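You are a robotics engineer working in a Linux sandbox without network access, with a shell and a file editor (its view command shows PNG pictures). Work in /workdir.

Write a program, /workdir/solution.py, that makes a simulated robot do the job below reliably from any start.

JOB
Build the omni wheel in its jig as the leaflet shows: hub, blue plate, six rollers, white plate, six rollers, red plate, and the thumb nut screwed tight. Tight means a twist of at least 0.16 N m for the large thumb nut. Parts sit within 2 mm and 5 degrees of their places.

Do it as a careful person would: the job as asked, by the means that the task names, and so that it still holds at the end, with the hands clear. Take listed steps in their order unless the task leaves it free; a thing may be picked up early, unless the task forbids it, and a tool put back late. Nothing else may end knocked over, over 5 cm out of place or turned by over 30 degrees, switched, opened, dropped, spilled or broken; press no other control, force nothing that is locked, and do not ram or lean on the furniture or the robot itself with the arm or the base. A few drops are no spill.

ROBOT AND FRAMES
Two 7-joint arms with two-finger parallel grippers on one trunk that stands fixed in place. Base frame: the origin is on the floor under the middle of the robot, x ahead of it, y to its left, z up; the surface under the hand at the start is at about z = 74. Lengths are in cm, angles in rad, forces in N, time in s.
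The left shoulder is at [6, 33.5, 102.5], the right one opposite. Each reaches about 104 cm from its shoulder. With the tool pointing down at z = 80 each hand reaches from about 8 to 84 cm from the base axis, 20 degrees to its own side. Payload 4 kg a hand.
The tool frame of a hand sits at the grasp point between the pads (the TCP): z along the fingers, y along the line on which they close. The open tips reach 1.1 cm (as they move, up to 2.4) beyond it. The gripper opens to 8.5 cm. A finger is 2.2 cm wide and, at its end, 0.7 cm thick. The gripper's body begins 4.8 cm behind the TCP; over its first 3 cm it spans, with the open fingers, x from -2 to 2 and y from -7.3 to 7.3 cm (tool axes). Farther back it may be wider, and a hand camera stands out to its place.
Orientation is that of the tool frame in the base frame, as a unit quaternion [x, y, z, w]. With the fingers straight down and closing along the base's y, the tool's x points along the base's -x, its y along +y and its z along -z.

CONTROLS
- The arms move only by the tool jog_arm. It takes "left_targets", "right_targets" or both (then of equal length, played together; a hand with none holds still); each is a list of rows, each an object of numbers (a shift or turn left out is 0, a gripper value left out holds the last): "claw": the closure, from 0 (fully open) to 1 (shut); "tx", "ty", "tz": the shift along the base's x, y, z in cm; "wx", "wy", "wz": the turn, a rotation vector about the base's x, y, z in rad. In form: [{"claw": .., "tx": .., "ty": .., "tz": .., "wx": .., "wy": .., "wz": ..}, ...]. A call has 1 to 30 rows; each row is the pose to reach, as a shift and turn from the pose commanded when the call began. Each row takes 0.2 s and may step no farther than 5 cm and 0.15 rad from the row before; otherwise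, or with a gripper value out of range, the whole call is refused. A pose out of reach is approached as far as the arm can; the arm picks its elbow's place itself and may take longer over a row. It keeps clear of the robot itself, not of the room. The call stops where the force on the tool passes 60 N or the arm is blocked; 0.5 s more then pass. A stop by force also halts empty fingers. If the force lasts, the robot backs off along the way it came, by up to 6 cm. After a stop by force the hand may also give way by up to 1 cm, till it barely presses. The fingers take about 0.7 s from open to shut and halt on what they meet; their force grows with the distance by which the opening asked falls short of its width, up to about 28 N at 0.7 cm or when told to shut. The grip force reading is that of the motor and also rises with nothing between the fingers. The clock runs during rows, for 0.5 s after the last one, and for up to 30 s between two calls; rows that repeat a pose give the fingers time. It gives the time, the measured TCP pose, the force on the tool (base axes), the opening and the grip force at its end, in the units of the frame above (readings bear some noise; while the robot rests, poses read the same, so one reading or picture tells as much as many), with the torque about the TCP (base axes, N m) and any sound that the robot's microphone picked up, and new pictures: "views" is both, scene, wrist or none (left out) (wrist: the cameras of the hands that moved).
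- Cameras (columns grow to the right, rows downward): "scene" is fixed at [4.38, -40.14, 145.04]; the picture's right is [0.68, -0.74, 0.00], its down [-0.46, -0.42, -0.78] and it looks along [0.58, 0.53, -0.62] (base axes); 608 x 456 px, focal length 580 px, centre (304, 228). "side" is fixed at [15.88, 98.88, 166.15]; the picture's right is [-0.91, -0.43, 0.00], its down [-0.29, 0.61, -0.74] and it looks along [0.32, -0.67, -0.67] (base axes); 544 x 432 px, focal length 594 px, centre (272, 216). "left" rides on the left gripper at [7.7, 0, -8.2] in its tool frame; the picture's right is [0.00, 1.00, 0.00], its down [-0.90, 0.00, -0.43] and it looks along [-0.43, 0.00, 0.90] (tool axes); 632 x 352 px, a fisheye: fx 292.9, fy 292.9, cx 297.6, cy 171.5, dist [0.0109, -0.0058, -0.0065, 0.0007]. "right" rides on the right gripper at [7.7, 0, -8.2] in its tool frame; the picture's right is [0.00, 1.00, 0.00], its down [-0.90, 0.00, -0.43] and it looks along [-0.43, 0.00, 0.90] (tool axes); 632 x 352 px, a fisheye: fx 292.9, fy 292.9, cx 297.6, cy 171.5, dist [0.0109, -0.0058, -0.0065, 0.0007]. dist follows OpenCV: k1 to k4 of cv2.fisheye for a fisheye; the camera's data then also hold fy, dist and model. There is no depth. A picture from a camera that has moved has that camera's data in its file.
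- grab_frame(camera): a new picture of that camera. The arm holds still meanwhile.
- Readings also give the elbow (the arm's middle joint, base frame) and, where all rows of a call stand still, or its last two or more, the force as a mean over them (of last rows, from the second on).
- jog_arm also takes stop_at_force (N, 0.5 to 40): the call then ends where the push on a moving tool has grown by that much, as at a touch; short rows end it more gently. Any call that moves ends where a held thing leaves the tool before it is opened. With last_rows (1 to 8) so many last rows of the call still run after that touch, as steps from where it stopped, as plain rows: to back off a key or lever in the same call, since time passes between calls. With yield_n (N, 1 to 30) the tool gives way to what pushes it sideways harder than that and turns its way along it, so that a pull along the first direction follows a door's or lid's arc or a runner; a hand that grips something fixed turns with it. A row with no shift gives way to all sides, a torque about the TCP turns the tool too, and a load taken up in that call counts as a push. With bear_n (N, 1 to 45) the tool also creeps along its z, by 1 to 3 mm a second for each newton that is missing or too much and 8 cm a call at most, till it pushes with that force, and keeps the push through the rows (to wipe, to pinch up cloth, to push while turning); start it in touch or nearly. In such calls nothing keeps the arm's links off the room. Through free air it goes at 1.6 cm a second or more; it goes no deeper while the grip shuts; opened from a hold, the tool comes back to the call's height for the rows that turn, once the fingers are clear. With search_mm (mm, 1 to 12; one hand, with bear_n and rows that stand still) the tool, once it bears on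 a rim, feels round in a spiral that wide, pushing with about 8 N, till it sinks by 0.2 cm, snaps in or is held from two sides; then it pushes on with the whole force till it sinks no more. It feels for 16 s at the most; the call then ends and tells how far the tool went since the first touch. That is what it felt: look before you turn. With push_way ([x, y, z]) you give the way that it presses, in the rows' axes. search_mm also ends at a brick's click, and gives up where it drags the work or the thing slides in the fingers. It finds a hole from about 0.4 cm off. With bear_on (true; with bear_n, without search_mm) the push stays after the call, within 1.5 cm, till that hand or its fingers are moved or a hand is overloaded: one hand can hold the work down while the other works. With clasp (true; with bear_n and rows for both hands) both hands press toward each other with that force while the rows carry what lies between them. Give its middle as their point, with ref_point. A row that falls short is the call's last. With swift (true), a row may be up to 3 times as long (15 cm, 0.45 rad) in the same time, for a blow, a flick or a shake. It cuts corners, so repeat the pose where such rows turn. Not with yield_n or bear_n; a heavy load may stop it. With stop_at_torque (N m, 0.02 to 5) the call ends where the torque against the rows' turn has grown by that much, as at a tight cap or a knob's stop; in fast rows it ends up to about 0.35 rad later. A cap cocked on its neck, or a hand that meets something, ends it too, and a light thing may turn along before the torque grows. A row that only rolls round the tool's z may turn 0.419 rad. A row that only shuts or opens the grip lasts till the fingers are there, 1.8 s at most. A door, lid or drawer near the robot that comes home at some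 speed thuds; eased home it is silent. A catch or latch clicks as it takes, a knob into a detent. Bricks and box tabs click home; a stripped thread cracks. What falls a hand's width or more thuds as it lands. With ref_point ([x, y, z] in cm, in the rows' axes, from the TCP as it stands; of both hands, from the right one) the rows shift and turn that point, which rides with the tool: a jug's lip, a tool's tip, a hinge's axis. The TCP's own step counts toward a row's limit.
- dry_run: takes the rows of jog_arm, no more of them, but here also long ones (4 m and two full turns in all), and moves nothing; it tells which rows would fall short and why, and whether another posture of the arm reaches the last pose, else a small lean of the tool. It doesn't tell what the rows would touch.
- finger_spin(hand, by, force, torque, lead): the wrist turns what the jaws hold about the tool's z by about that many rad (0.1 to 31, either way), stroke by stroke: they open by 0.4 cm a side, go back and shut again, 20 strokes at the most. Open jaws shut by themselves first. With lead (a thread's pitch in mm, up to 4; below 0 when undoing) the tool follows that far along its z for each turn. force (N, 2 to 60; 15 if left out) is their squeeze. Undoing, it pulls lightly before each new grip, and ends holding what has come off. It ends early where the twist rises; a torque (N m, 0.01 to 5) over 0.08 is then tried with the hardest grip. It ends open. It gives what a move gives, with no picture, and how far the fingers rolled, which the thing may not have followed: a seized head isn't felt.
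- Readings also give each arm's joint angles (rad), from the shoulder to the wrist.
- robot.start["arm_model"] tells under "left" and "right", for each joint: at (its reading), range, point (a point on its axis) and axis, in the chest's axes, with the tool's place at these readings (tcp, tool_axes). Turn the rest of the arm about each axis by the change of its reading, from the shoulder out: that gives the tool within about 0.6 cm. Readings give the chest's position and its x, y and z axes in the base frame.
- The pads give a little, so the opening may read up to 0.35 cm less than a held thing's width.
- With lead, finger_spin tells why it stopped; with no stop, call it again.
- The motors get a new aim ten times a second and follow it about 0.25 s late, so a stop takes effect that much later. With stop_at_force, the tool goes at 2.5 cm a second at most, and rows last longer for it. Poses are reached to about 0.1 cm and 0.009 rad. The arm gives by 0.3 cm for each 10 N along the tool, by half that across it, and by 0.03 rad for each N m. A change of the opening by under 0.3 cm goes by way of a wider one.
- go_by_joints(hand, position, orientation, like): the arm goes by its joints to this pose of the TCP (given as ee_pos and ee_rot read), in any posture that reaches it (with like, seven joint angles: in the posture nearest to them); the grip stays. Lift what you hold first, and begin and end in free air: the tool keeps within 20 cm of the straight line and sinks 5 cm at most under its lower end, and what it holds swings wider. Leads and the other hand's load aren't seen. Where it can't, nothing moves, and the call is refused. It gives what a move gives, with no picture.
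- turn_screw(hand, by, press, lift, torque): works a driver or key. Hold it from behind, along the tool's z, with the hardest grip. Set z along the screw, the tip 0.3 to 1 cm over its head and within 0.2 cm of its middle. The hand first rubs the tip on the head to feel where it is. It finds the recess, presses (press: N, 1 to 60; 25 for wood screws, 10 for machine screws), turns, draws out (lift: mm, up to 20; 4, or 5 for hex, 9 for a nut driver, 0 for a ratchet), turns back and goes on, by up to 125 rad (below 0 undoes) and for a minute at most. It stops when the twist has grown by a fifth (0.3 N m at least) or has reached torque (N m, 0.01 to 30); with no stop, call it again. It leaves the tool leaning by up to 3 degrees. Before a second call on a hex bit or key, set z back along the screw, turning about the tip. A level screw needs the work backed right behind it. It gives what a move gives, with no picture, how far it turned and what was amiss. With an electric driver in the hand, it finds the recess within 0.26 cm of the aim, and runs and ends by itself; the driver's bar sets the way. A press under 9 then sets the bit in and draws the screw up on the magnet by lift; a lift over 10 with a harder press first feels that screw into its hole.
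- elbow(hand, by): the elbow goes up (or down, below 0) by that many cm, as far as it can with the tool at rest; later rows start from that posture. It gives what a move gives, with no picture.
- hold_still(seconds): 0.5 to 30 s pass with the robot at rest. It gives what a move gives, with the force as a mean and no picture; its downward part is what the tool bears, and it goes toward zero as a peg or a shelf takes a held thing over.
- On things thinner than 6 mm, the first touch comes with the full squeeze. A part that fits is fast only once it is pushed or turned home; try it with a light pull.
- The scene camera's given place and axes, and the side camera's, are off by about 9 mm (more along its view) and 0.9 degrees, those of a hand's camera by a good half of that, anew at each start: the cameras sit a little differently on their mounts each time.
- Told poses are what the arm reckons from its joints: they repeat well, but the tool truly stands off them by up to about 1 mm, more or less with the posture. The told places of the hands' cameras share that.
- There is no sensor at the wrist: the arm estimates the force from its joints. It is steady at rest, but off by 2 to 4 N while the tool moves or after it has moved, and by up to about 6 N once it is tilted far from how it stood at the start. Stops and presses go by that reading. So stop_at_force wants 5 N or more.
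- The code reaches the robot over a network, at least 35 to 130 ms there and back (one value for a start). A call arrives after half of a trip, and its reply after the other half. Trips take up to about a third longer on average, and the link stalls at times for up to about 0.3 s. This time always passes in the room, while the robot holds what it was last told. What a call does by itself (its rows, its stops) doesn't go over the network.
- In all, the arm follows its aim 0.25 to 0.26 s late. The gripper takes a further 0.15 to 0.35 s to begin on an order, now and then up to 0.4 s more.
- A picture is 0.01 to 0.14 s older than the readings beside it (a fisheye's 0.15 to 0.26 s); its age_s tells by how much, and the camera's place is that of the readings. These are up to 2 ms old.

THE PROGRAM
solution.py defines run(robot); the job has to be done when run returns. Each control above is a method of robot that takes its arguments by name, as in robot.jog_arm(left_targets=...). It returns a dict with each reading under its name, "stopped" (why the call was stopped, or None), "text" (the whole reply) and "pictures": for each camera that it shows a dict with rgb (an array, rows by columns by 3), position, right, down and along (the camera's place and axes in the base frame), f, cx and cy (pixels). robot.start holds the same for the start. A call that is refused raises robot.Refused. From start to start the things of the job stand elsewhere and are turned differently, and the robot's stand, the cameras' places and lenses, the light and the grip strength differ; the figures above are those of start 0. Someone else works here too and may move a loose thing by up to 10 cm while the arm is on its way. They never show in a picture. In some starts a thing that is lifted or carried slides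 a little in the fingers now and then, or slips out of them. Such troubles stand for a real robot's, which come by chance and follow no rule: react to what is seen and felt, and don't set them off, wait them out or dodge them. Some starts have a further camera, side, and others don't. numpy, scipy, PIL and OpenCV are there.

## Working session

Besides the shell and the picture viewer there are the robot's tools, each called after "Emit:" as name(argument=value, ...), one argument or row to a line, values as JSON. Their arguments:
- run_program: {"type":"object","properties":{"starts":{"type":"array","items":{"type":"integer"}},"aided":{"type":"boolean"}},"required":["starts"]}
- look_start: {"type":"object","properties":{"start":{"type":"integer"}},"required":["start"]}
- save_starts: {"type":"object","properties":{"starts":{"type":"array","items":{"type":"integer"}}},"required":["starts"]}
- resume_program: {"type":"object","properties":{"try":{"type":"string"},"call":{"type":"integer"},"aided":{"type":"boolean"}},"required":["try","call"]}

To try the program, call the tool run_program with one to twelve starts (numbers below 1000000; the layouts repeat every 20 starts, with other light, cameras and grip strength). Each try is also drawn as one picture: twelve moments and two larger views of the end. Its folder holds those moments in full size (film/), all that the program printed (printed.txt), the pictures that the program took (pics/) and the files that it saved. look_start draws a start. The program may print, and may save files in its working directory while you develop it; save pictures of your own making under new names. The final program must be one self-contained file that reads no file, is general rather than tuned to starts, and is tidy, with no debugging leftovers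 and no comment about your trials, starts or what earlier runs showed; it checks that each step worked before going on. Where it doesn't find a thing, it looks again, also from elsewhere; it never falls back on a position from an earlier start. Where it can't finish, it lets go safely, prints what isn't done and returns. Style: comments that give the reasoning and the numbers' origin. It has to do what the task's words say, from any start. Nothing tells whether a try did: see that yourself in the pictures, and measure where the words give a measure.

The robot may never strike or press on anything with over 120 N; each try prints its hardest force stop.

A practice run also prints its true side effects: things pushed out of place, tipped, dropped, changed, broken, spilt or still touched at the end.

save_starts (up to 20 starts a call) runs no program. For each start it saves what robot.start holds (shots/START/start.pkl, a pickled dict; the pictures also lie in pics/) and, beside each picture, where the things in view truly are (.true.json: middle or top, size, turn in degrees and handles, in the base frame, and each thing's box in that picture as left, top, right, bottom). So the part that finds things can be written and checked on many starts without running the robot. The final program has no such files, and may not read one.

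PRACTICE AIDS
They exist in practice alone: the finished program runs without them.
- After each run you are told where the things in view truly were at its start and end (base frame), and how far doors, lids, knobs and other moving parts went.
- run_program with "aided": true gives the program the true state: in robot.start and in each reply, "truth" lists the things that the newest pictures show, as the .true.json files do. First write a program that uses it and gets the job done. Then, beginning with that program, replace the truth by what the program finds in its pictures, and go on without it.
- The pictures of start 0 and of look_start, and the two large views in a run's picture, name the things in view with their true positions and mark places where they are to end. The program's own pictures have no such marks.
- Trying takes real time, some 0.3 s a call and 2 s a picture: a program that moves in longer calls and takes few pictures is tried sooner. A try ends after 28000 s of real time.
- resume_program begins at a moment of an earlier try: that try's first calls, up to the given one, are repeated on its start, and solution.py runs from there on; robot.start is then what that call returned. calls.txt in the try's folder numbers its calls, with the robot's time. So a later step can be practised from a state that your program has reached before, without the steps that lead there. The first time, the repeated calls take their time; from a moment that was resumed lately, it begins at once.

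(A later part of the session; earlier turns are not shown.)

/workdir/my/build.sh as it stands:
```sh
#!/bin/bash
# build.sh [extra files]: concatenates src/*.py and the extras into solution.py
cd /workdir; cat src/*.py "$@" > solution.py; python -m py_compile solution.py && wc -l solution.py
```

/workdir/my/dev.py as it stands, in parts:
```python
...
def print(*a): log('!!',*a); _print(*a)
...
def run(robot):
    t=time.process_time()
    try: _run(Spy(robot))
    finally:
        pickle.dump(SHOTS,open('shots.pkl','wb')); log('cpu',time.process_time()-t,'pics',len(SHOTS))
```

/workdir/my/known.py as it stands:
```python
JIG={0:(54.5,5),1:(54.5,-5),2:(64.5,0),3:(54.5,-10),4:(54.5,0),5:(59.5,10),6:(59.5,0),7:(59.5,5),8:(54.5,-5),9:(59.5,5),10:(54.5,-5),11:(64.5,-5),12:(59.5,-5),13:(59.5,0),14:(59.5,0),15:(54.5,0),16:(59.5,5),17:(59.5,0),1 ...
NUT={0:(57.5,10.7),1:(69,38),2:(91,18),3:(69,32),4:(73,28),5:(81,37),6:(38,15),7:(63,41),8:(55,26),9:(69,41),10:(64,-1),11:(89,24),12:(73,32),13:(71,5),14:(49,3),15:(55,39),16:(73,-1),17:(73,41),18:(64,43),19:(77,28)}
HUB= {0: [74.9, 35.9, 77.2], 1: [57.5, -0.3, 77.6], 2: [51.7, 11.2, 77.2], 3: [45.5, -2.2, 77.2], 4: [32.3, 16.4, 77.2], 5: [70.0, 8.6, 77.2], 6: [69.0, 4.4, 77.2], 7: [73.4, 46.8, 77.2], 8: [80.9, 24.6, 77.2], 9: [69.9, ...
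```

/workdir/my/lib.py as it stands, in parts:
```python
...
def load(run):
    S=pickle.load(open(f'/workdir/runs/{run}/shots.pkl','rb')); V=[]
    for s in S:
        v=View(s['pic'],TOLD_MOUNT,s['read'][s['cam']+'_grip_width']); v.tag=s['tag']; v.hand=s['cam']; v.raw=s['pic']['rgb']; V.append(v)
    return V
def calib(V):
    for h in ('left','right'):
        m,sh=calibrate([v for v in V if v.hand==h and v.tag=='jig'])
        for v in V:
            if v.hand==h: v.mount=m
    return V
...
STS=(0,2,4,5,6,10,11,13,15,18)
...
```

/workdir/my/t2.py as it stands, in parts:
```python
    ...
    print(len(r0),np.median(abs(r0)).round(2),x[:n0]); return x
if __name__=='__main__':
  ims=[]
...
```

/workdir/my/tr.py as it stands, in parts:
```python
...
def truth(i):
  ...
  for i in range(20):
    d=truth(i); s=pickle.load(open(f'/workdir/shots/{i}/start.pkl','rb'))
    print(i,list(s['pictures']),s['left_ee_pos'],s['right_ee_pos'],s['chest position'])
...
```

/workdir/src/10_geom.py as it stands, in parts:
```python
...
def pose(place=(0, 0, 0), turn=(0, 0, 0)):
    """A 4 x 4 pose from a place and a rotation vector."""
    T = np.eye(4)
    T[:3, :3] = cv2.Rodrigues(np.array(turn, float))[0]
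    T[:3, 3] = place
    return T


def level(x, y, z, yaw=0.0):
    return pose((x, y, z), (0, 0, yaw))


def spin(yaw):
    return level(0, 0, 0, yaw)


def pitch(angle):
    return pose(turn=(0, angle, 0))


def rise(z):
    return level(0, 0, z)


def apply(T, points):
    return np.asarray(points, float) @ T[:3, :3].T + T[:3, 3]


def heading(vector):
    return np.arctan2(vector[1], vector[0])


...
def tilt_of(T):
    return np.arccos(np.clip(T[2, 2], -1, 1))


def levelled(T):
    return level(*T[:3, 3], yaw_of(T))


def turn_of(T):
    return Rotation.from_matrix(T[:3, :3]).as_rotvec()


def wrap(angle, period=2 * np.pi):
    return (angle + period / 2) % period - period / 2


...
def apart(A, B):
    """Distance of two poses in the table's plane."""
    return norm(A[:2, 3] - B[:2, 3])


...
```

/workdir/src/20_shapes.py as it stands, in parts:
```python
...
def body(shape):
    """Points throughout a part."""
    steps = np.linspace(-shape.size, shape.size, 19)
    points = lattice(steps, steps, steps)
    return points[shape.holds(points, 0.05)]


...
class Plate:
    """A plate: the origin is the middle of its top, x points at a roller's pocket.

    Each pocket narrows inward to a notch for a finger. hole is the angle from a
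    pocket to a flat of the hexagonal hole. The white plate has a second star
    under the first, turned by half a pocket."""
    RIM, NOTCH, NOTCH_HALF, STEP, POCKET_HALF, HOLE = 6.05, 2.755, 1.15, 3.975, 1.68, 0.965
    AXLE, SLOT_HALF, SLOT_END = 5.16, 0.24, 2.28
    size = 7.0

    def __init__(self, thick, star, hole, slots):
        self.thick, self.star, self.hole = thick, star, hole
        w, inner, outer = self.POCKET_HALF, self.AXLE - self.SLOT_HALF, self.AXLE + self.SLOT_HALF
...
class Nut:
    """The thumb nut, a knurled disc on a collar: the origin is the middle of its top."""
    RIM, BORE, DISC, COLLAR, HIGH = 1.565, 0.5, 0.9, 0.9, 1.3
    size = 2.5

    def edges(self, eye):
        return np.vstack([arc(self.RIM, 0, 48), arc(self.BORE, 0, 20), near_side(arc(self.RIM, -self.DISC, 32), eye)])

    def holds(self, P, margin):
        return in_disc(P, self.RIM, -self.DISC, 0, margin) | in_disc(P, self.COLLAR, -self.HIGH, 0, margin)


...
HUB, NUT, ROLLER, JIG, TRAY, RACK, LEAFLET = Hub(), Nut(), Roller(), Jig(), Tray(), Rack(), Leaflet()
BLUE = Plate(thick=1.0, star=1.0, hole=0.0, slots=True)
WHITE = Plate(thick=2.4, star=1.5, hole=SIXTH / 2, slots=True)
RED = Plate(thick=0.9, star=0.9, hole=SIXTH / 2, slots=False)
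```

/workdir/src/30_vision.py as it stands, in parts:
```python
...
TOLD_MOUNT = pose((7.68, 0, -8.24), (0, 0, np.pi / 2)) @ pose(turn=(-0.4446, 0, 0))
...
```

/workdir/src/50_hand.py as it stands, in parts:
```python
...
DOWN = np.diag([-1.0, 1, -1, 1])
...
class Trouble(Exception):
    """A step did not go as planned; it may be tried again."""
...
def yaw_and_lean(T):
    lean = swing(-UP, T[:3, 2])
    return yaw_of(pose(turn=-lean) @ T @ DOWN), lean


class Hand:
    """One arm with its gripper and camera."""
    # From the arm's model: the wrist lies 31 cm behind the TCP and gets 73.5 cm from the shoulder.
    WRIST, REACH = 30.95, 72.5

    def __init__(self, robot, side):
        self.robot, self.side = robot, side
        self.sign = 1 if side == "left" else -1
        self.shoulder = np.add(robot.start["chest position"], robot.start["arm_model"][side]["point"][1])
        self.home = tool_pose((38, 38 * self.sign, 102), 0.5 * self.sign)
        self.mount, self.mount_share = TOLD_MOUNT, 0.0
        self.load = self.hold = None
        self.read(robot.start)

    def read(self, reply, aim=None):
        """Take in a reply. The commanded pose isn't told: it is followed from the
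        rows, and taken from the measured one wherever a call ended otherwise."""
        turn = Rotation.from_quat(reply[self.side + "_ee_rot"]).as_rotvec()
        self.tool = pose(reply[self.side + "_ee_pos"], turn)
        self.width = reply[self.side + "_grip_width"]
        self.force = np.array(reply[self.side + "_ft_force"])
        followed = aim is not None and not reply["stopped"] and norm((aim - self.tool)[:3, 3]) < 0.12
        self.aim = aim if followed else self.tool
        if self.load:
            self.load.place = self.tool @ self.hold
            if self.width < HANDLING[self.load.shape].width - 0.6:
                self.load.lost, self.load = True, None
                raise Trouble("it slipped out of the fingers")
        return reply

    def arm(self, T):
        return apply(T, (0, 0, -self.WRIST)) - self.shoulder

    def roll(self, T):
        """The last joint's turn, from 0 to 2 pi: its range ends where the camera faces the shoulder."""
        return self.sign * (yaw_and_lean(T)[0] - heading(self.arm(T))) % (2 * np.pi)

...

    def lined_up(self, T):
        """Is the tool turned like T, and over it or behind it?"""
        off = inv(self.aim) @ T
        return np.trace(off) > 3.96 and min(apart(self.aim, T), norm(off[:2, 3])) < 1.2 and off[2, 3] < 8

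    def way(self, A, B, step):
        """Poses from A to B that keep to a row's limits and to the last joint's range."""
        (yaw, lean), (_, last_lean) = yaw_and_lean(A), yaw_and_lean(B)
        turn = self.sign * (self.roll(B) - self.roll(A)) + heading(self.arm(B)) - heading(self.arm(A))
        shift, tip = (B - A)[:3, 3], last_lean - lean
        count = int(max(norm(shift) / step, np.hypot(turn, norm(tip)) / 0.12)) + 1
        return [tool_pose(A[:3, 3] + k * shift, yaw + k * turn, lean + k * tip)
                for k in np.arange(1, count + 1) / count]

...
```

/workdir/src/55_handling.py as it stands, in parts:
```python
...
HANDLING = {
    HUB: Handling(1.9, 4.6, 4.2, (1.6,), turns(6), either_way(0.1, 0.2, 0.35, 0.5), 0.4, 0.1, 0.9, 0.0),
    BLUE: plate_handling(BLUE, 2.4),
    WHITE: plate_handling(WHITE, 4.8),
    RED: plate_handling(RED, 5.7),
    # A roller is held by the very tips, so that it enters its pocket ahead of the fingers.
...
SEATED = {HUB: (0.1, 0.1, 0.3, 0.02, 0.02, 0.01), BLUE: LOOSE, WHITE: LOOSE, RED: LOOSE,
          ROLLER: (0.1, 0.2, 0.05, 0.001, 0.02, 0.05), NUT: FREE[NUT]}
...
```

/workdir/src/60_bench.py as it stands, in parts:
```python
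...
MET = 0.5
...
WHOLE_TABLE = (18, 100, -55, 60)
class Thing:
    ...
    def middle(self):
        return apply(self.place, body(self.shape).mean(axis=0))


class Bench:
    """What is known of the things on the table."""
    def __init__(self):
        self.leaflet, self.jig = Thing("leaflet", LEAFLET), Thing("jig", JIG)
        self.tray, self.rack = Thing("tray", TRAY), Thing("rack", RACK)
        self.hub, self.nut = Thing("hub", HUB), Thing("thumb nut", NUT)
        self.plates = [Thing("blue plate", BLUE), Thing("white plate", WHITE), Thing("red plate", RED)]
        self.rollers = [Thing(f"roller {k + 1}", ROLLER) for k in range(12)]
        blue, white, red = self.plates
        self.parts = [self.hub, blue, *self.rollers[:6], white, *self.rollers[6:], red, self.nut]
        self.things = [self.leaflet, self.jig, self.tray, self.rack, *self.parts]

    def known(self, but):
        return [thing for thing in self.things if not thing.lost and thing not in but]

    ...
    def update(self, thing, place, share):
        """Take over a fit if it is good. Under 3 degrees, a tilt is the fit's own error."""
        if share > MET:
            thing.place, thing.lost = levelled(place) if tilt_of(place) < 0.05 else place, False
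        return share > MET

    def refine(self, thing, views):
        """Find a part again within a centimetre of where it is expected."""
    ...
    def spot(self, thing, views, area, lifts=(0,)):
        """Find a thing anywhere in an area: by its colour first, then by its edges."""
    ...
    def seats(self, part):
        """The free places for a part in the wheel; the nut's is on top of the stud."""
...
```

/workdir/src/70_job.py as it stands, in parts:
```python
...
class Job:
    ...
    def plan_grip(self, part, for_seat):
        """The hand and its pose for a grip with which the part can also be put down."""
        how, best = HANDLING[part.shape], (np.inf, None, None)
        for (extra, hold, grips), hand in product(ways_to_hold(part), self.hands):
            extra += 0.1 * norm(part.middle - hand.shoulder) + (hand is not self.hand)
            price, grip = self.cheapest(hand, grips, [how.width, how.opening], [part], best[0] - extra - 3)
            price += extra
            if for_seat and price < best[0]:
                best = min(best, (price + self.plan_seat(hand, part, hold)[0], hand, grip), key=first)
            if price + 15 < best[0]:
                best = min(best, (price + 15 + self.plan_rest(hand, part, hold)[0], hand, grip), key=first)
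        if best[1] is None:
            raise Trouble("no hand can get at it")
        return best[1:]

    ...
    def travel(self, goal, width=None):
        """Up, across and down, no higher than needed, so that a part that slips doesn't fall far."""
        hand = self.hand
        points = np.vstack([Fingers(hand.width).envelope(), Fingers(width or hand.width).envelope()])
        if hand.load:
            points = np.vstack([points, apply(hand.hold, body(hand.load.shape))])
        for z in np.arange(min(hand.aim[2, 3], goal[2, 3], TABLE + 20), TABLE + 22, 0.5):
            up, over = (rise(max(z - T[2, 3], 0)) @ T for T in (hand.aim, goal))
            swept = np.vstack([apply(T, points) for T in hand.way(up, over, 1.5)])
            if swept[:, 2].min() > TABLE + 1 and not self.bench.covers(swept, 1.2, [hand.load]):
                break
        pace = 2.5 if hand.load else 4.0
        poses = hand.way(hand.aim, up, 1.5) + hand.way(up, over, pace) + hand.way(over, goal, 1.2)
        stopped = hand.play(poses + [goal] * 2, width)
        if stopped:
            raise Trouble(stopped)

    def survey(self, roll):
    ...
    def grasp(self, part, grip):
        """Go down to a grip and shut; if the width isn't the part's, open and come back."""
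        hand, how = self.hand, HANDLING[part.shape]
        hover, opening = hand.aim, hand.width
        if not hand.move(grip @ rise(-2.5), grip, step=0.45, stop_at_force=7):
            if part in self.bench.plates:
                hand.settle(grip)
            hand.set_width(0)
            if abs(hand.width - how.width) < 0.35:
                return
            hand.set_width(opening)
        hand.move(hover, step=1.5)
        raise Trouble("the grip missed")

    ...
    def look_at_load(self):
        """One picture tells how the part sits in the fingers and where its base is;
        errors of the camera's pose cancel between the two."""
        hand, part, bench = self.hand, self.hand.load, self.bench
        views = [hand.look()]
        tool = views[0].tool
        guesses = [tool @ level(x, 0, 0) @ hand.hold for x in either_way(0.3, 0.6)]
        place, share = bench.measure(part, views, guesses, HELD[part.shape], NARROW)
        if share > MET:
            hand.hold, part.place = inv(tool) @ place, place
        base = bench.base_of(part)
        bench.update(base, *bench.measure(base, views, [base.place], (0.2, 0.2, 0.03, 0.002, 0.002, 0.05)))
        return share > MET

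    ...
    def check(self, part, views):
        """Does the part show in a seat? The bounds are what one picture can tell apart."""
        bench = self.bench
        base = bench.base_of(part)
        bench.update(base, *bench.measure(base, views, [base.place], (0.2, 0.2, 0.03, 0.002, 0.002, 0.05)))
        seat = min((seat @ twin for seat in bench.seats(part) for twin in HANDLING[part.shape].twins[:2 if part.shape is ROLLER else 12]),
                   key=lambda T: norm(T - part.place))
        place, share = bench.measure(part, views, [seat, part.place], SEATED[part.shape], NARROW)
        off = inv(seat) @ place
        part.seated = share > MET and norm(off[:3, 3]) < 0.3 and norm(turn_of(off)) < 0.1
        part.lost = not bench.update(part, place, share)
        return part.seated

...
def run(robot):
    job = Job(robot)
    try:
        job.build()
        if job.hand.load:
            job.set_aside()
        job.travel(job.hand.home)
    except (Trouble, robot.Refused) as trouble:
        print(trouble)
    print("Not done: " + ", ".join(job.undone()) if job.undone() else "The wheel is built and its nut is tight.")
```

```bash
def print(*a): log('!!',*a); _print(*a)
def V3(v,f='.2f'): return '('+','.join(format(x,f) for x in v)+')'
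def P(T): return f'{V3(T[:3,3])} y{np.degrees(yaw_of(T)):.1f} t{np.degrees(tilt_of(T)):.1f}' if T is not None else None
def D(T): return f'{V3(10*T[:3,3],".1f")}mm{V3(np.degrees(turn_of(T)),".1f")}'
class Spy:
    def __init__(s,r): s.r=r; s.start=r.start; s.Refused=r.Refused
    def __getattr__(s,n):
        f=getattr(s.r,n)
        def g(**k):
            NCALL[0]+=1; r=f(**k); NOW[0]=r.get('time_s',NOW[0])
            if 'truth' in r: TRUTH['now']=r['truth']
            keys=('time_s','left_','right_','chest','left joints allow','right joints allow')
            t=' '.join(l for l in r['text'].split('\n') if not l.startswith(keys)).split('; the commanded')[0].replace('the force on the tool changed by as much as was asked','FORCE')
            if n!='grab_frame' and t.strip(): log('   >',n,t[:300])
            return r
        return g
def look(self):
    pic=self.robot.grab_frame(camera=self.side)["pictures"][self.side]; v=View(pic,self.mount,self.width); v.n=NCALL[0]
    SHOTS.append(dict(n=NCALL[0],cam=self.side,pic=pic,width=self.width,mount=self.mount,truth=TRUTH.get('now'),hold=self.hold,load=self.load and self.load.name,
       things=[(t.name,t.place,t.lost,t.racked,t.seated) for t in JOB[0].bench.things]))
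    return v
Hand.look=look
NAMES={'hub':'hex hub','blu':'lower plate','whi':'middle plate','red':'upper plate','rol':'roller'}
def terr(t,T=None):
    T=t.place if T is None else T
    c=[q for q in TRUTH.get('now') or [] if q['name']==NAMES.get(t.name[:3])]
    if not c or T is None: return ''
    m=apply(T,(0,0,3.2 if t.shape is HUB else -getattr(t.shape,'thick',0)/2)); q=min(c,key=lambda q:norm(m-q['centre']))
    return f"err{V3(10*(m-q['centre']),'.0f')} tt{q['tilt']}"
def hook(cls,name,after=None,before=None):
    f=getattr(cls,name,None)
    if f is None: return
    def g(self,*a,**k):
        b=before(self,*a,**k) if before else None
        r=f(self,*a,**k)
        if after: after(self,r,b,*a,**k)
        return r
    setattr(cls,name,g)
LAST={}
hook(Job,'__init__',lambda s,*a:JOB.append(s))
hook(Job,'step',before=lambda s:log('==',s.undone()[:1],f'{NOW[0]:.0f}s'))
hook(Job,'survey',lambda s,*a:log('survey',[round(h.mount_share,2) for h in s.hands]))
hook(Bench,'measure',lambda s,r,b,t,*a,**k:LAST.__setitem__(t,r))
hook(Bench,'update',lambda s,r,b,t,p,sh:LAST.__setitem__(t,(p,sh)))
hook(Bench,'spot',lambda s,r,b,t,*a:log('spot',t.name,r,*((LAST[t][1],P(LAST[t][0]),terr(t)) if t in LAST else ())))
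hook(Bench,'refine',lambda s,r,b,t,v:log('refine',t.name,LAST[t][1],P(LAST[t][0]),terr(t)))
hook(Job,'sight',lambda s,r,*a:log('grip',s.hand.side,f'lean{np.degrees(tilt_of(r@DOWN)):.0f} roll{s.hand.roll(r):.1f}'))
hook(Job,'grasp',lambda s,*a:log('width',s.hand.width))
hook(Job,'look_at_load',lambda s,r,b:log('held',LAST[s.hand.load][1],V3(10*(s.hand.hold-b)[:3,3],'.1f'),V3(np.degrees(turn_of(s.hand.hold@inv(b))),'.1f'),terr(s.hand.load),'base',LAST[s.bench.base_of(s.hand.load)][1]),lambda s:s.hand.hold)
hook(Job,'insert',lambda s,r,b,g:log('insert',r,V3(10*(s.hand.tool-g)[:3,3],'.1f'),f'lean{np.degrees(tilt_of(g@DOWN)):.0f}'))
def _chk(s,r,b,t,v):
    seat=min((q@w for q in s.bench.seats(t) for w in turns(2 if t.shape is ROLLER else 12)),key=lambda T:norm(T-LAST[t][0]))
    log('check',t.name,r,LAST[t][1],D(inv(seat)@LAST[t][0]),terr(t,seat),f'twist{np.degrees(s.bench.twist()):.1f}')
hook(Job,'check',_chk)
hook(Job,'set_aside',lambda s,*a:log('aside',P(s.hand.tool@DOWN)))
_run=run
def run(robot):
    t=time.process_time()
    try: _run(Spy(robot))
    finally:
        pickle.dump(SHOTS,open('shots.pkl','wb')); log('cpu',time.process_time()-t,'pics',len(SHOTS))
E
my/build.sh my/dev.py; grep -n "first" src/*.py | grep -v "key=first" | cut -c1-140
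```

```text
1448 solution.py
src/00_head.py:13:first, second = itemgetter(0), itemgetter(1)
src/20_shapes.py:17:def arc(radius, z, count, first=0.0, span=2 * np.pi):
src/20_shapes.py:18:    a = first + span * (np.arange(count) + 0.5) / count
src/20_shapes.py:26:def sixfold(edges, first=0.0):
src/20_shapes.py:27:    return np.vstack([moved(spin(first + k * SIXTH), edges) for k in range(6)])
src/20_shapes.py:39:def hexagon(flat, z, first=0.0):
src/20_shapes.py:41:    return sixfold(line((flat, -side, z), (flat, side, z), 6), first)
src/20_shapes.py:66:def sector(P, first=0.0):
src/20_shapes.py:68:    a = wrap(np.arctan2(P[..., 1], P[..., 0]) - first, SIXTH)
src/20_shapes.py:156:    under the first, turned by half a pocket."""
src/40_find.py:17:    # Told poses disagree by about half a millimetre, so later views may shift against the first.
src/40_find.py:23:def tint(first, second, low, high):
src/40_find.py:26:        excess = (rgb[..., first] - rgb[..., second]) / (rgb.sum(axis=-1) + 20)
src/40_find.py:105:    """The level poses in an area (x from, x to, y from, y to) that match a pattern, the best first."""
src/50_hand.py:78:        for first in range(0, len(poses), 24):
src/50_hand.py:79:            batch = poses[first:first + 24]
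src/55_handling.py:8:    depths: tuple       # how far the tips may pass that spot, the better one first
src/55_handling.py:13:    lead: float         # how far over its seat the part meets the first rim
src/60_bench.py:72:        """Find a thing anywhere in an area: by its colour first, then by its edges."""
src/70_job.py:41:            # Amid the last joint's range there is room for the first turn on the thread.
src/70_job.py:251:            # The first turn is about the nut's own axis, wherever it sits in the fingers.
```

```bash
cd /workdir/my && cat > t9.py <<'E'
from lib import *
import known,time
L={}
for st in STS:
    V=calib(load(f'004_start{st}')); S=[v for v in V if v.tag=='survey']; b=Bench(); t=time.time(); o=[]
    up=b.update; sh={}
    b.update=lambda th,p,s:(sh.__setitem__(th,s),up(th,p,s))[1]
    for th in [b.leaflet,b.jig,b.rack,*b.plates,b.tray,b.nut,b.hub]:
        r=b.spot(th,S,WHOLE_TABLE); o.append(f'{th.name[:3]} {sh.get(th,0):.2f}')
    print(st,*o,'nut',None if b.nut.lost else ((b.nut.middle[:2]-known.NUT[st]).round(1),round(np.degrees(tilt_of(b.nut.place)))),'hub',None if b.hub.lost else ((apply(b.hub.place,(0,0,3.2))-known.HUB[st]).round(1),round(np.degrees(tilt_of(b.hub.place)))),round(time.time()-t))
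    L[st]=b.leaflet.place
pickle.dump(L,open('leaf.pkl','wb'))
E
python t9.py
```

```text
0 lea 0.99 jig 0.94 rac 0.85 blu 0.77 whi 0.87 red 0.88 tra 0.90 thu 0.94 hub 0.68 nut (array([-0.1,  0.1]), 0) hub (array([-0., -0.,  0.]), 0) 11
2 lea 0.98 jig 0.92 rac 0.77 blu 0.72 whi 0.80 red 0.77 tra 0.83 thu 0.74 hub 0.64 nut (array([1. , 0.9]), 0) hub (array([-0.1,  0. , -0.1]), 0) 11
4 lea 0.98 jig 0.97 rac 0.69 blu 0.66 whi 0.80 red 0.82 tra 0.90 thu 0.89 hub 0.81 nut (array([0.9, 0. ]), 0) hub (array([-0.2, -0.1,  0.1]), 0) 11
5 lea 0.99 jig 0.87 rac 0.79 blu 0.68 whi 0.82 red 0.89 tra 0.93 thu 0.93 hub 0.71 nut (array([ 0.8, -0.1]), 0) hub (array([ 0. , -0.2, -0.1]), 0) 12
6 lea 0.99 jig 0.92 rac 0.76 blu 0.82 whi 0.89 red 0.82 tra 0.84 thu 0.89 hub 0.71 nut (array([-0.4,  0.5]), 0) hub (array([-0.2, -0. , -0.2]), 0) 12
10 lea 0.98 jig 0.88 rac 0.80 blu 0.64 whi 0.84 red 0.83 tra 0.85 thu 0.87 hub 0.61 nut (array([ 0.7, -0.3]), 3) hub (array([-0.2, -0.1,  0.1]), 99) 11
11 lea 0.98 jig 0.94 rac 0.74 blu 0.66 whi 0.89 red 0.85 tra 0.88 thu 0.76 hub 0.68 nut (array([2.4, 0.6]), 0) hub (array([ 0.2, -0.1, -0.2]), 0) 12
13 lea 0.98 jig 0.87 rac 0.84 blu 0.76 whi 0.84 red 0.80 tra 0.88 thu 0.91 hub 0.72 nut (array([0.4, 1. ]), 0) hub (array([ 0. , -0. , -0.1]), 0) 12
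15 lea 0.98 jig 0.94 rac 0.88 blu 0.77 whi 0.88 red 0.87 tra 0.89 thu 0.93 hub 0.80 nut (array([0.3, 1.5]), 0) hub (array([-0.1, -0.1, -0. ]), 0) 12
18 lea 0.98 jig 0.87 rac 0.79 blu 0.68 whi 0.86 red 0.87 tra 0.87 thu 0.76 hub 0.85 nut (array([-0. ,  0.4]), 43) hub (array([-0. ,  0. , -0.1]), 0) 11
```

```bash
cd /workdir/my && cat > mock.py <<'E'
import sys,os,time,pickle
from lib import *
import known,tr
LEAF=pickle.load(open('/workdir/my/leaf.pkl','rb'))
def layout(i):
    t=tr.truth(i); W={}; r=np.radians
    J=known.JIG[i]; W['jig']=level(*J,74.4,np.pi/2); W['leaflet']=LEAF.get(i,level(J[0]+25,J[1]-5,74))
    for n,k,sh,o in (('blue plate','lower plate',BLUE,0),('white plate','middle plate',WHITE,30),('red plate','upper plate',RED,30)): W[n]=level(*t[k]['centre'][:2],76+sh.thick,r(t[k]['yaw']+o))
    y=r(t['upper plate']['yaw']+90); W['tray']=level(*t['upper plate']['centre'][:2],75,y)@level(-6.8,6.8,0,np.pi/2)
    W['rack']=level(*np.mean([q['centre'] for q in t['rollers']],0)[:2],76.25,r(t['rollers'][0]['yaw']+90))
    for k,s in enumerate(RACK.slots): W[f'roller {k+1}']=W['rack']@s
    h=t['hex hub']; W['hub']=level(*h['centre'],r(h['yaw']))@rise(-3.2)
    if i==10: W['hub']=level(*h['centre'],r(101))@pitch(r(99))@rise(-3.2)
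    n=np.add(known.NUT[i],(1,.5)); z=75.3+(i in(7,8,17))+.4*(i==0); W['thumb nut']=level(*n,z)
    if i==11: W['thumb nut']=level(91.5,24.5,z)
    if i==18: W['thumb nut']=level(64.38,43.59,75.66,r(25))@pitch(r(43))
    return W
class Refused(Exception): pass
class Fake:
    Refused=Refused
    def __init__(s,i,W=None):
        st=pickle.load(open(f'/workdir/shots/{i}/start.pkl','rb')); s.W=W or layout(i); s.t=0; s.n=0; s.pics=0
        s.T={h:pose(st[h+'_ee_pos'])@DOWN for h in('left','right')}; s.w=dict(left=8.53,right=8.53); s.held={}; s.start=st; s.spun=0; s.notes=[]
    def rep(s,stopped=None):
        s.n+=1; r=dict(stopped=stopped,text='',time_s=s.t)
        for h,T in s.T.items(): r.update({h+'_ee_pos':T[:3,3].copy(),h+'_ee_rot':Rotation.from_matrix(T[:3,:3]).as_quat(),h+'_grip_width':s.w[h],h+'_ft_force':[0,0,0]})
        return r
    def go_by_joints(s,hand,position,orientation,like): s.T[hand]=pose(position,Rotation.from_quat(orientation).as_rotvec()); return s.rep()
    def finger_spin(s,hand,**k):
        s.spun+=1; s.t+=20; T=s.W['thumb nut']; T[2,3]=max(81.4,T[2,3]-.29); return s.rep('the twist at the wrist rose to the torque asked for' if s.spun>2 else None)
    def jog_arm(s,left_targets=None,right_targets=None,**k):
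        h='left' if left_targets else 'right'; rows=left_targets or right_targets; T0=s.T[h]; H=[x for x in s.job.hands if x.side==h][0]; assert len(rows)<=30
        s.t+=.65+.2*len(rows); shape={t.name:t.shape for t in s.job.bench.things}
        for r in rows:
            T=pose(turn=[r['wx'],r['wy'],r['wz']])@T0; T[:3,3]=T0[:3,3]+[r['tx'],r['ty'],r['tz']]; A=s.T[h]
            assert norm((T-A)[:3,3])<=5 and norm(turn_of(T@inv(A)))<=.15,('row',norm(turn_of(T@inv(A))))
            if norm(H.arm(T))>73.3: s.notes.append(f'far{norm(H.arm(T)):.1f}')
            if abs(H.roll(T)-H.roll(A))>1: s.notes.append('ROLL')
            if h in s.held:
                n,hold=s.held[h]; Q=T@hold; sh=shape[n]; low=Q[2,3]-HANDLING[sh].stand if tilt_of(Q)<.3 else apply(Q,body(sh))[:,2].min()
                if 'stop_at_force' in k and (low<73.99 or n=='thumb nut' and apart(Q,s.W['jig'])<1 and low<80.89): return s.rep('force')
                s.W[n]=Q
            s.T[h]=T
            if 'claw' in r:
                w=8.53*(1-r['claw'])
                if w<.1 and h not in s.held:
                    p=apply(T,(0,0,1.8)); n=min((t.name for t in s.job.bench.parts),key=lambda n:norm(apply(s.W[n],(0,0,HANDLING[shape[n]].pinch))-p))
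                    s.held[h]=n,inv(T)@s.W[n]; s.w[h]=HANDLING[shape[n]].width
                    lean=np.degrees(tilt_of(T@DOWN))
                    if lean>1 or (h=='right')!=n.startswith('roll'): s.notes.append(f'{n}:{h[0]}{lean:.0f}')
                elif w>=.1:
                    s.w[h]=w
                    if h in s.held:
                        n=s.held.pop(h)[0]
                        if apart(s.W[n],s.W['jig'])>7: s.notes.append(f'aside{np.degrees(tilt_of(T@DOWN)):.0f}')
                        elif n.startswith('roll'): s.W[n][2,3]=76.5 if s.W[n][2,3]<78 else 78.9; s.W[n]=levelled(s.W[n])
        return s.rep()
def play(i,W=None):
    R=Fake(i,W); t=time.time()
    class V:
        def __init__(s,h): s.tool=R.T[h.side]; R.pics+=1
    Hand.look=lambda h:V(h); globals_=run.__globals__; globals_['calibrate']=lambda v:(TOLD_MOUNT,1)
    def measure(b,th,views,guesses,*a,**k):
        tw=[np.eye(4)] if th.shape not in HANDLING else HANDLING[th.shape].twins
        T=min((R.W[th.name]@w for w in tw),key=lambda T:norm(T-guesses[0])); return (T,.9) if norm((T-guesses[0])[:3,3])<1.2 else (guesses[0],.2)
    Bench.measure=measure; Bench.spot=lambda b,th,*a,**k:b.update(th,R.W[th.name].copy(),.9)
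    if not hasattr(Job,'_i'): Job._i=Job.__init__
    def init(j,r): Job._i(j,r); r.job=j
    Job.__init__=init
    out=[]; globals_['print']=lambda *a:out.append(str(a[0]))
    run(R); globals_.pop('print')
    print(i,f'{R.t:.0f}s calls{R.n} pics{R.pics} cpu{time.time()-t:.0f}',*dict.fromkeys(R.notes),*[o for o in dict.fromkeys(out) if 'is built' not in o])
if __name__=='__main__':
    for i in map(int,sys.argv[1:]) if sys.argv[1:] else range(20): play(i)
E
python mock.py 2>&1 | cut -c1-300
```

```text
0 884s calls351 pics137 cpu9 aside0 roller 1:l0 roller 2:l0 thumb nut: it does not show in its seat Not done: thumb nut, tightening
1 885s calls352 pics139 cpu8 thumb nut: it does not show in its seat Not done: thumb nut, tightening
2 883s calls351 pics136 cpu8 roller 1:l0 roller 2:l0 thumb nut:l29 aside29 thumb nut: it does not show in its seat Not done: thumb nut, tightening
3 887s calls351 pics139 cpu8 thumb nut: it does not show in its seat Not done: thumb nut, tightening
4 887s calls353 pics139 cpu8 thumb nut: it does not show in its seat Not done: thumb nut, tightening
5 891s calls353 pics137 cpu8 roller 5:l0 roller 6:l0 thumb nut:l11 aside11 thumb nut: it does not show in its seat Not done: thumb nut, tightening
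6 885s calls353 pics139 cpu8 thumb nut: it does not show in its seat Not done: thumb nut, tightening
7 890s calls353 pics139 cpu8 roller 1:l0 roller 2:l0 roller 3:l0 roller 4:l0 thumb nut: it does not show in its seat Not done: thumb nut, tightening
8 893s calls352 pics138 cpu8 hub:l6 thumb nut: it does not show in its seat Not done: thumb nut, tightening
9 368s calls152 pics59 cpu4 thumb nut: no hand can get at it Not done: thumb nut, tightening
10 896s calls353 pics137 cpu8 hub:l35 aside64 thumb nut: it does not show in its seat Not done: thumb nut, tightening
11 891s calls352 pics137 cpu7 hub:r11 blue plate:r0 thumb nut:l29 aside29 thumb nut: it does not show in its seat Not done: thumb nut, tightening
12 888s calls353 pics139 cpu8 hub:r6 blue plate:r0 thumb nut: it does not show in its seat Not done: thumb nut, tightening
13 884s calls353 pics139 cpu8 roller 1:l0 roller 2:l0 thumb nut: it does not show in its seat Not done: thumb nut, tightening
14 886s calls353 pics139 cpu8 hub:l6 thumb nut: it does not show in its seat Not done: thumb nut, tightening
15 886s calls352 pics139 cpu8 thumb nut: it does not show in its seat Not done: thumb nut, tightening
16 880s calls352 pics137 cpu8 roller 1:l0 roller 2:l0 roller 3:l0 roller 4:l0 thumb nut:l11 aside11 thumb nut: it does not show in its seat Not done: thumb nut, tightening
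17 889s calls352 pics139 cpu8 thumb nut: it does not show in its seat Not done: thumb nut, tightening
18 887s calls352 pics137 cpu8 thumb nut:l23 aside20 thumb nut: it does not show in its seat Not done: thumb nut, tightening
19 888s calls352 pics138 cpu7 hub:r0 blue plate:r0 thumb nut: it does not show in its seat Not done: thumb nut, tightening
```

```bash
cd /workdir && cat > my/ed.py <<'E'
def ed(f,*pairs):
    p='/workdir/src/'+f if '/' not in f else '/workdir/'+f; s=open(p).read()
    for a,b in zip(pairs[::2],pairs[1::2]):
        assert s.count(a)==1,(s.count(a),a); s=s.replace(a,b)
    open(p,'w').write(s)
def between(f,a,b,new):
    p='/workdir/src/'+f if '/' not in f else '/workdir/'+f; s=open(p).read(); i=s.index(a); j=s.index(b,i+1) if b else len(s)
    open(p,'w').write(s[:i]+new+s[j:])
E
cd my; python - <<'E'
from ed import *
between('50_hand.py','    def roll(self','    def lined_up','''    def wrist_joints(self, T):
        """The last three joints with the elbow straight up. The last one, the roll, is
        counted from 0 to 2 pi: its range ends where the camera faces the shoulder."""
        arm = self.arm(T)
        far = norm(arm)
        bend = np.arccos(np.clip((far ** 2 + self.FOREARM ** 2 - self.UPPER_ARM ** 2) / (2 * far * self.FOREARM), -1, 1))
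        forearm = spin(heading(arm)) @ pitch(bend - np.arcsin(arm[2] / far))
        R = forearm[:3, :3].T @ T[:3, :3]
        return (np.arctan2(R[1, 2], -R[2, 2]), np.arccos(R[0, 2]),
                self.sign * np.arctan2(-R[0, 1], -R[0, 0]) % (2 * np.pi))

    def roll(self, T):
        return self.wrist_joints(T)[2]

    def reaches(self, T):
        """Is the wrist in reach, ahead of the trunk and neither straight nor at a limit?"""
        arm = self.arm(T)
        if not 28 < norm(arm) < self.REACH or arm[0] < 16 or any(norm(T - failed) < 0.4 for failed in self.failed):
            return False
        swivel, bend, roll = self.wrist_joints(T)
        return abs(swivel) < 1.6 and 0.4 < bend < 1.95 and 0.15 < roll < 2 * np.pi - 0.5

''')
ed('50_hand.py','''    # From the arm's model: the wrist lies 31 cm behind the TCP and gets 73.5 cm from the shoulder.
    WRIST, REACH = 30.95, 72.5''','''    # The lengths of the arm's model; the reach leaves the elbow a little bent.
    UPPER_ARM, FOREARM, WRIST, REACH = 42.1, 31.4, 30.95, 72.5''',
'''        (yaw, lean), (_, last_lean) = yaw_and_lean(A), yaw_and_lean(B)
''','''        (yaw, lean), (last_yaw, last_lean) = yaw_and_lean(A), yaw_and_lean(B)
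''',
'''        shift, tip =''','''        turn += wrap(last_yaw - yaw - turn)
        shift, tip =''',
"        self.load = self.hold = None\n","        self.load = self.hold = None\n        self.failed = []\n",
'''        self.force = np.array(reply[self.side + "_ft_force"])
''','''        self.last_joint = reply[self.side + "_joint angles"][6]
''',
'''        for first in range(0, len(poses), 24):
            batch = poses[first:first + 24]''','''        for start in range(0, len(poses), 24):
            batch = poses[start:start + 24]''',
'''    def look(self):''','''    def unwind(self):
        """Roll to the middle of the last joint's range."""
        self.play([self.aim @ spin(-self.sign * self.last_joint * min(k / 8, 1)) for k in range(1, 11)])

    def look(self):''')
ed('70_job.py','''        if stopped:
            raise Trouble(stopped)
''','''        if stopped or norm(hand.tool - goal) > 1:
            hand.failed.append(goal)
            raise Trouble(stopped or "the arm fell short")
''',
'''        seat = min((seat @ twin for seat in bench.seats(part) for twin in HANDLING[part.shape].twins[:2 if part.shape is ROLLER else 12]),
                   key=lambda T: norm(T - part.place))
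''','''        seat = levelled(min((seat @ twin for seat in bench.seats(part) for twin in HANDLING[part.shape].twins),
                            key=lambda T: norm(T - part.place)))
''',
'''        part.seated = share > MET and norm(off[:3, 3]) < 0.3 and norm(turn_of(off)) < 0.1
''','''        askew = tilt_of(off) if part.shape is NUT else norm(turn_of(off))
        part.seated = share > MET and norm(off[:3, 3]) < 0.3 and askew < 0.1
''',
"[seat, part.place], SEATED","[seat, levelled(part.place)], SEATED",
'''            views = [hand.look()]
            bench.refine(plate, views)''','''            hand.unwind()
            views = [hand.look()]
            bench.refine(plate, views)''',
"+ (hand is not self.hand)\n            price, grip","+ 0.5 * (hand is not self.hand)\n            price, grip")
ed('my/mock.py',"h+'_ft_force':[0,0,0]","h+'_joint angles':[0]*6+[np.pi-[x for x in s.job.hands if x.side==h][0].roll(T)]","    if i==11:","    if i==9: W['thumb nut']=level(73,41,z)\n    if i==11:")
E
python mock.py 2>&1 | cut -c1-300; cd ..; my/build.sh my/dev.py
```

```text
Traceback (most recent call last):
  File "/workdir/my/mock.py", line 75, in <module>
    for i in map(int,sys.argv[1:]) if sys.argv[1:] else range(20): play(i)
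                                                                   ~~~~^^^
  File "/workdir/my/mock.py", line 72, in play
    run(R); globals_.pop('print')
    ~~~^^^
  File "/workdir/src/70_job.py", line 359, in run
    job.build()
    ~~~~~~~~~^^
  File "/workdir/src/70_job.py", line 346, in build
    self.step()
    ~~~~~~~~~^^
  File "/workdir/src/70_job.py", line 331, in step
    self.tighten()
    ~~~~~~~~~~~~^^
  File "/workdir/src/70_job.py", line 311, in tighten
    hand.unwind()
    ~~~~~~~~~~~^^
  File "/workdir/src/50_hand.py", line 123, in unwind
    self.play([self.aim @ spin(-self.sign * self.last_joint * min(k / 8, 1)) for k in range(1, 11)])
    ~~~~~~~~~^^^^^^^^^^^^^^^^^^^^^^^^^^^^^^^^^^^^^^^^^^^^^^^^^^^^^^^^^^^^^^^^^^^^^^^^^^^^^^^^^^^^^^^
  File "/workdir/src/50_hand.py", line 99, in play
    reply = self.read(self.robot.jog_arm(**{self.side + "_targets": rows}, **options), batch[-1])
                      ~~~~~~~~~~~~~~~~~~^^^^^^^^^^^^^^^^^^^^^^^^^^^^^^^^^^^^^^^^^^^^^
  File "/workdir/my/mock.py", line 37, in jog_arm
    assert norm((T-A)[:3,3])<=5 and norm(turn_of(T@inv(A)))<=.15,('row',norm(turn_of(T@inv(A))))
           ^^^^^^^^^^^^^^^^^^^^^^^^^^^^^^^^^^^^^^^^^^^^^^^^^^^^^
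AssertionError: ('row', np.float64(0.2740012175088911))
1472 solution.py
```

```bash
cd /workdir/my; python - <<'E'
from ed import *
ed('50_hand.py',"        self.play([self.aim @ spin(-self.sign * self.last_joint * min(k / 8, 1)) for k in range(1, 11)])\n",
'''        angles = np.linspace(0, -self.sign * self.last_joint, int(abs(self.last_joint) / 0.14) + 2)
        self.play([self.aim @ spin(angle) for angle in (*angles[1:], angles[-1], angles[-1])])
''')
E
python mock.py 2>&1 | cut -c1-300; cd ..; my/build.sh my/dev.py
```

```text
0 519s calls184 pics69 cpu3 aside0
1 494s calls175 pics67 cpu3
2 513s calls183 pics69 cpu3 thumb nut:l29 aside29
3 494s calls174 pics67 cpu3 roller 1:r6 roller 5:r6
4 497s calls176 pics67 cpu3 hub:r0 blue plate:r0
5 527s calls186 pics69 cpu4 roller 5:l0 roller 6:l0 thumb nut:l11 aside11
6 494s calls176 pics67 cpu3
7 499s calls176 pics67 cpu3 roller 1:l0 roller 2:l0
8 502s calls175 pics66 cpu3 hub:l6
9 497s calls176 pics67 cpu3
10 528s calls186 pics69 cpu3 hub:l35 aside64 hub:r0 blue plate:r0
11 528s calls186 pics69 cpu3 hub:r11 blue plate:r0 thumb nut:l29 aside29
12 497s calls176 pics67 cpu3 hub:r6 blue plate:r0
13 494s calls176 pics67 cpu3
14 496s calls176 pics67 cpu3 hub:l6
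15 496s calls175 pics67 cpu3 hub:r0 blue plate:r0
16 516s calls185 pics69 cpu3 thumb nut:l11 aside11
17 499s calls175 pics67 cpu3
18 519s calls183 pics68 cpu3 thumb nut:l23 aside20
19 497s calls175 pics66 cpu3 hub:r0 blue plate:r0
1473 solution.py
```

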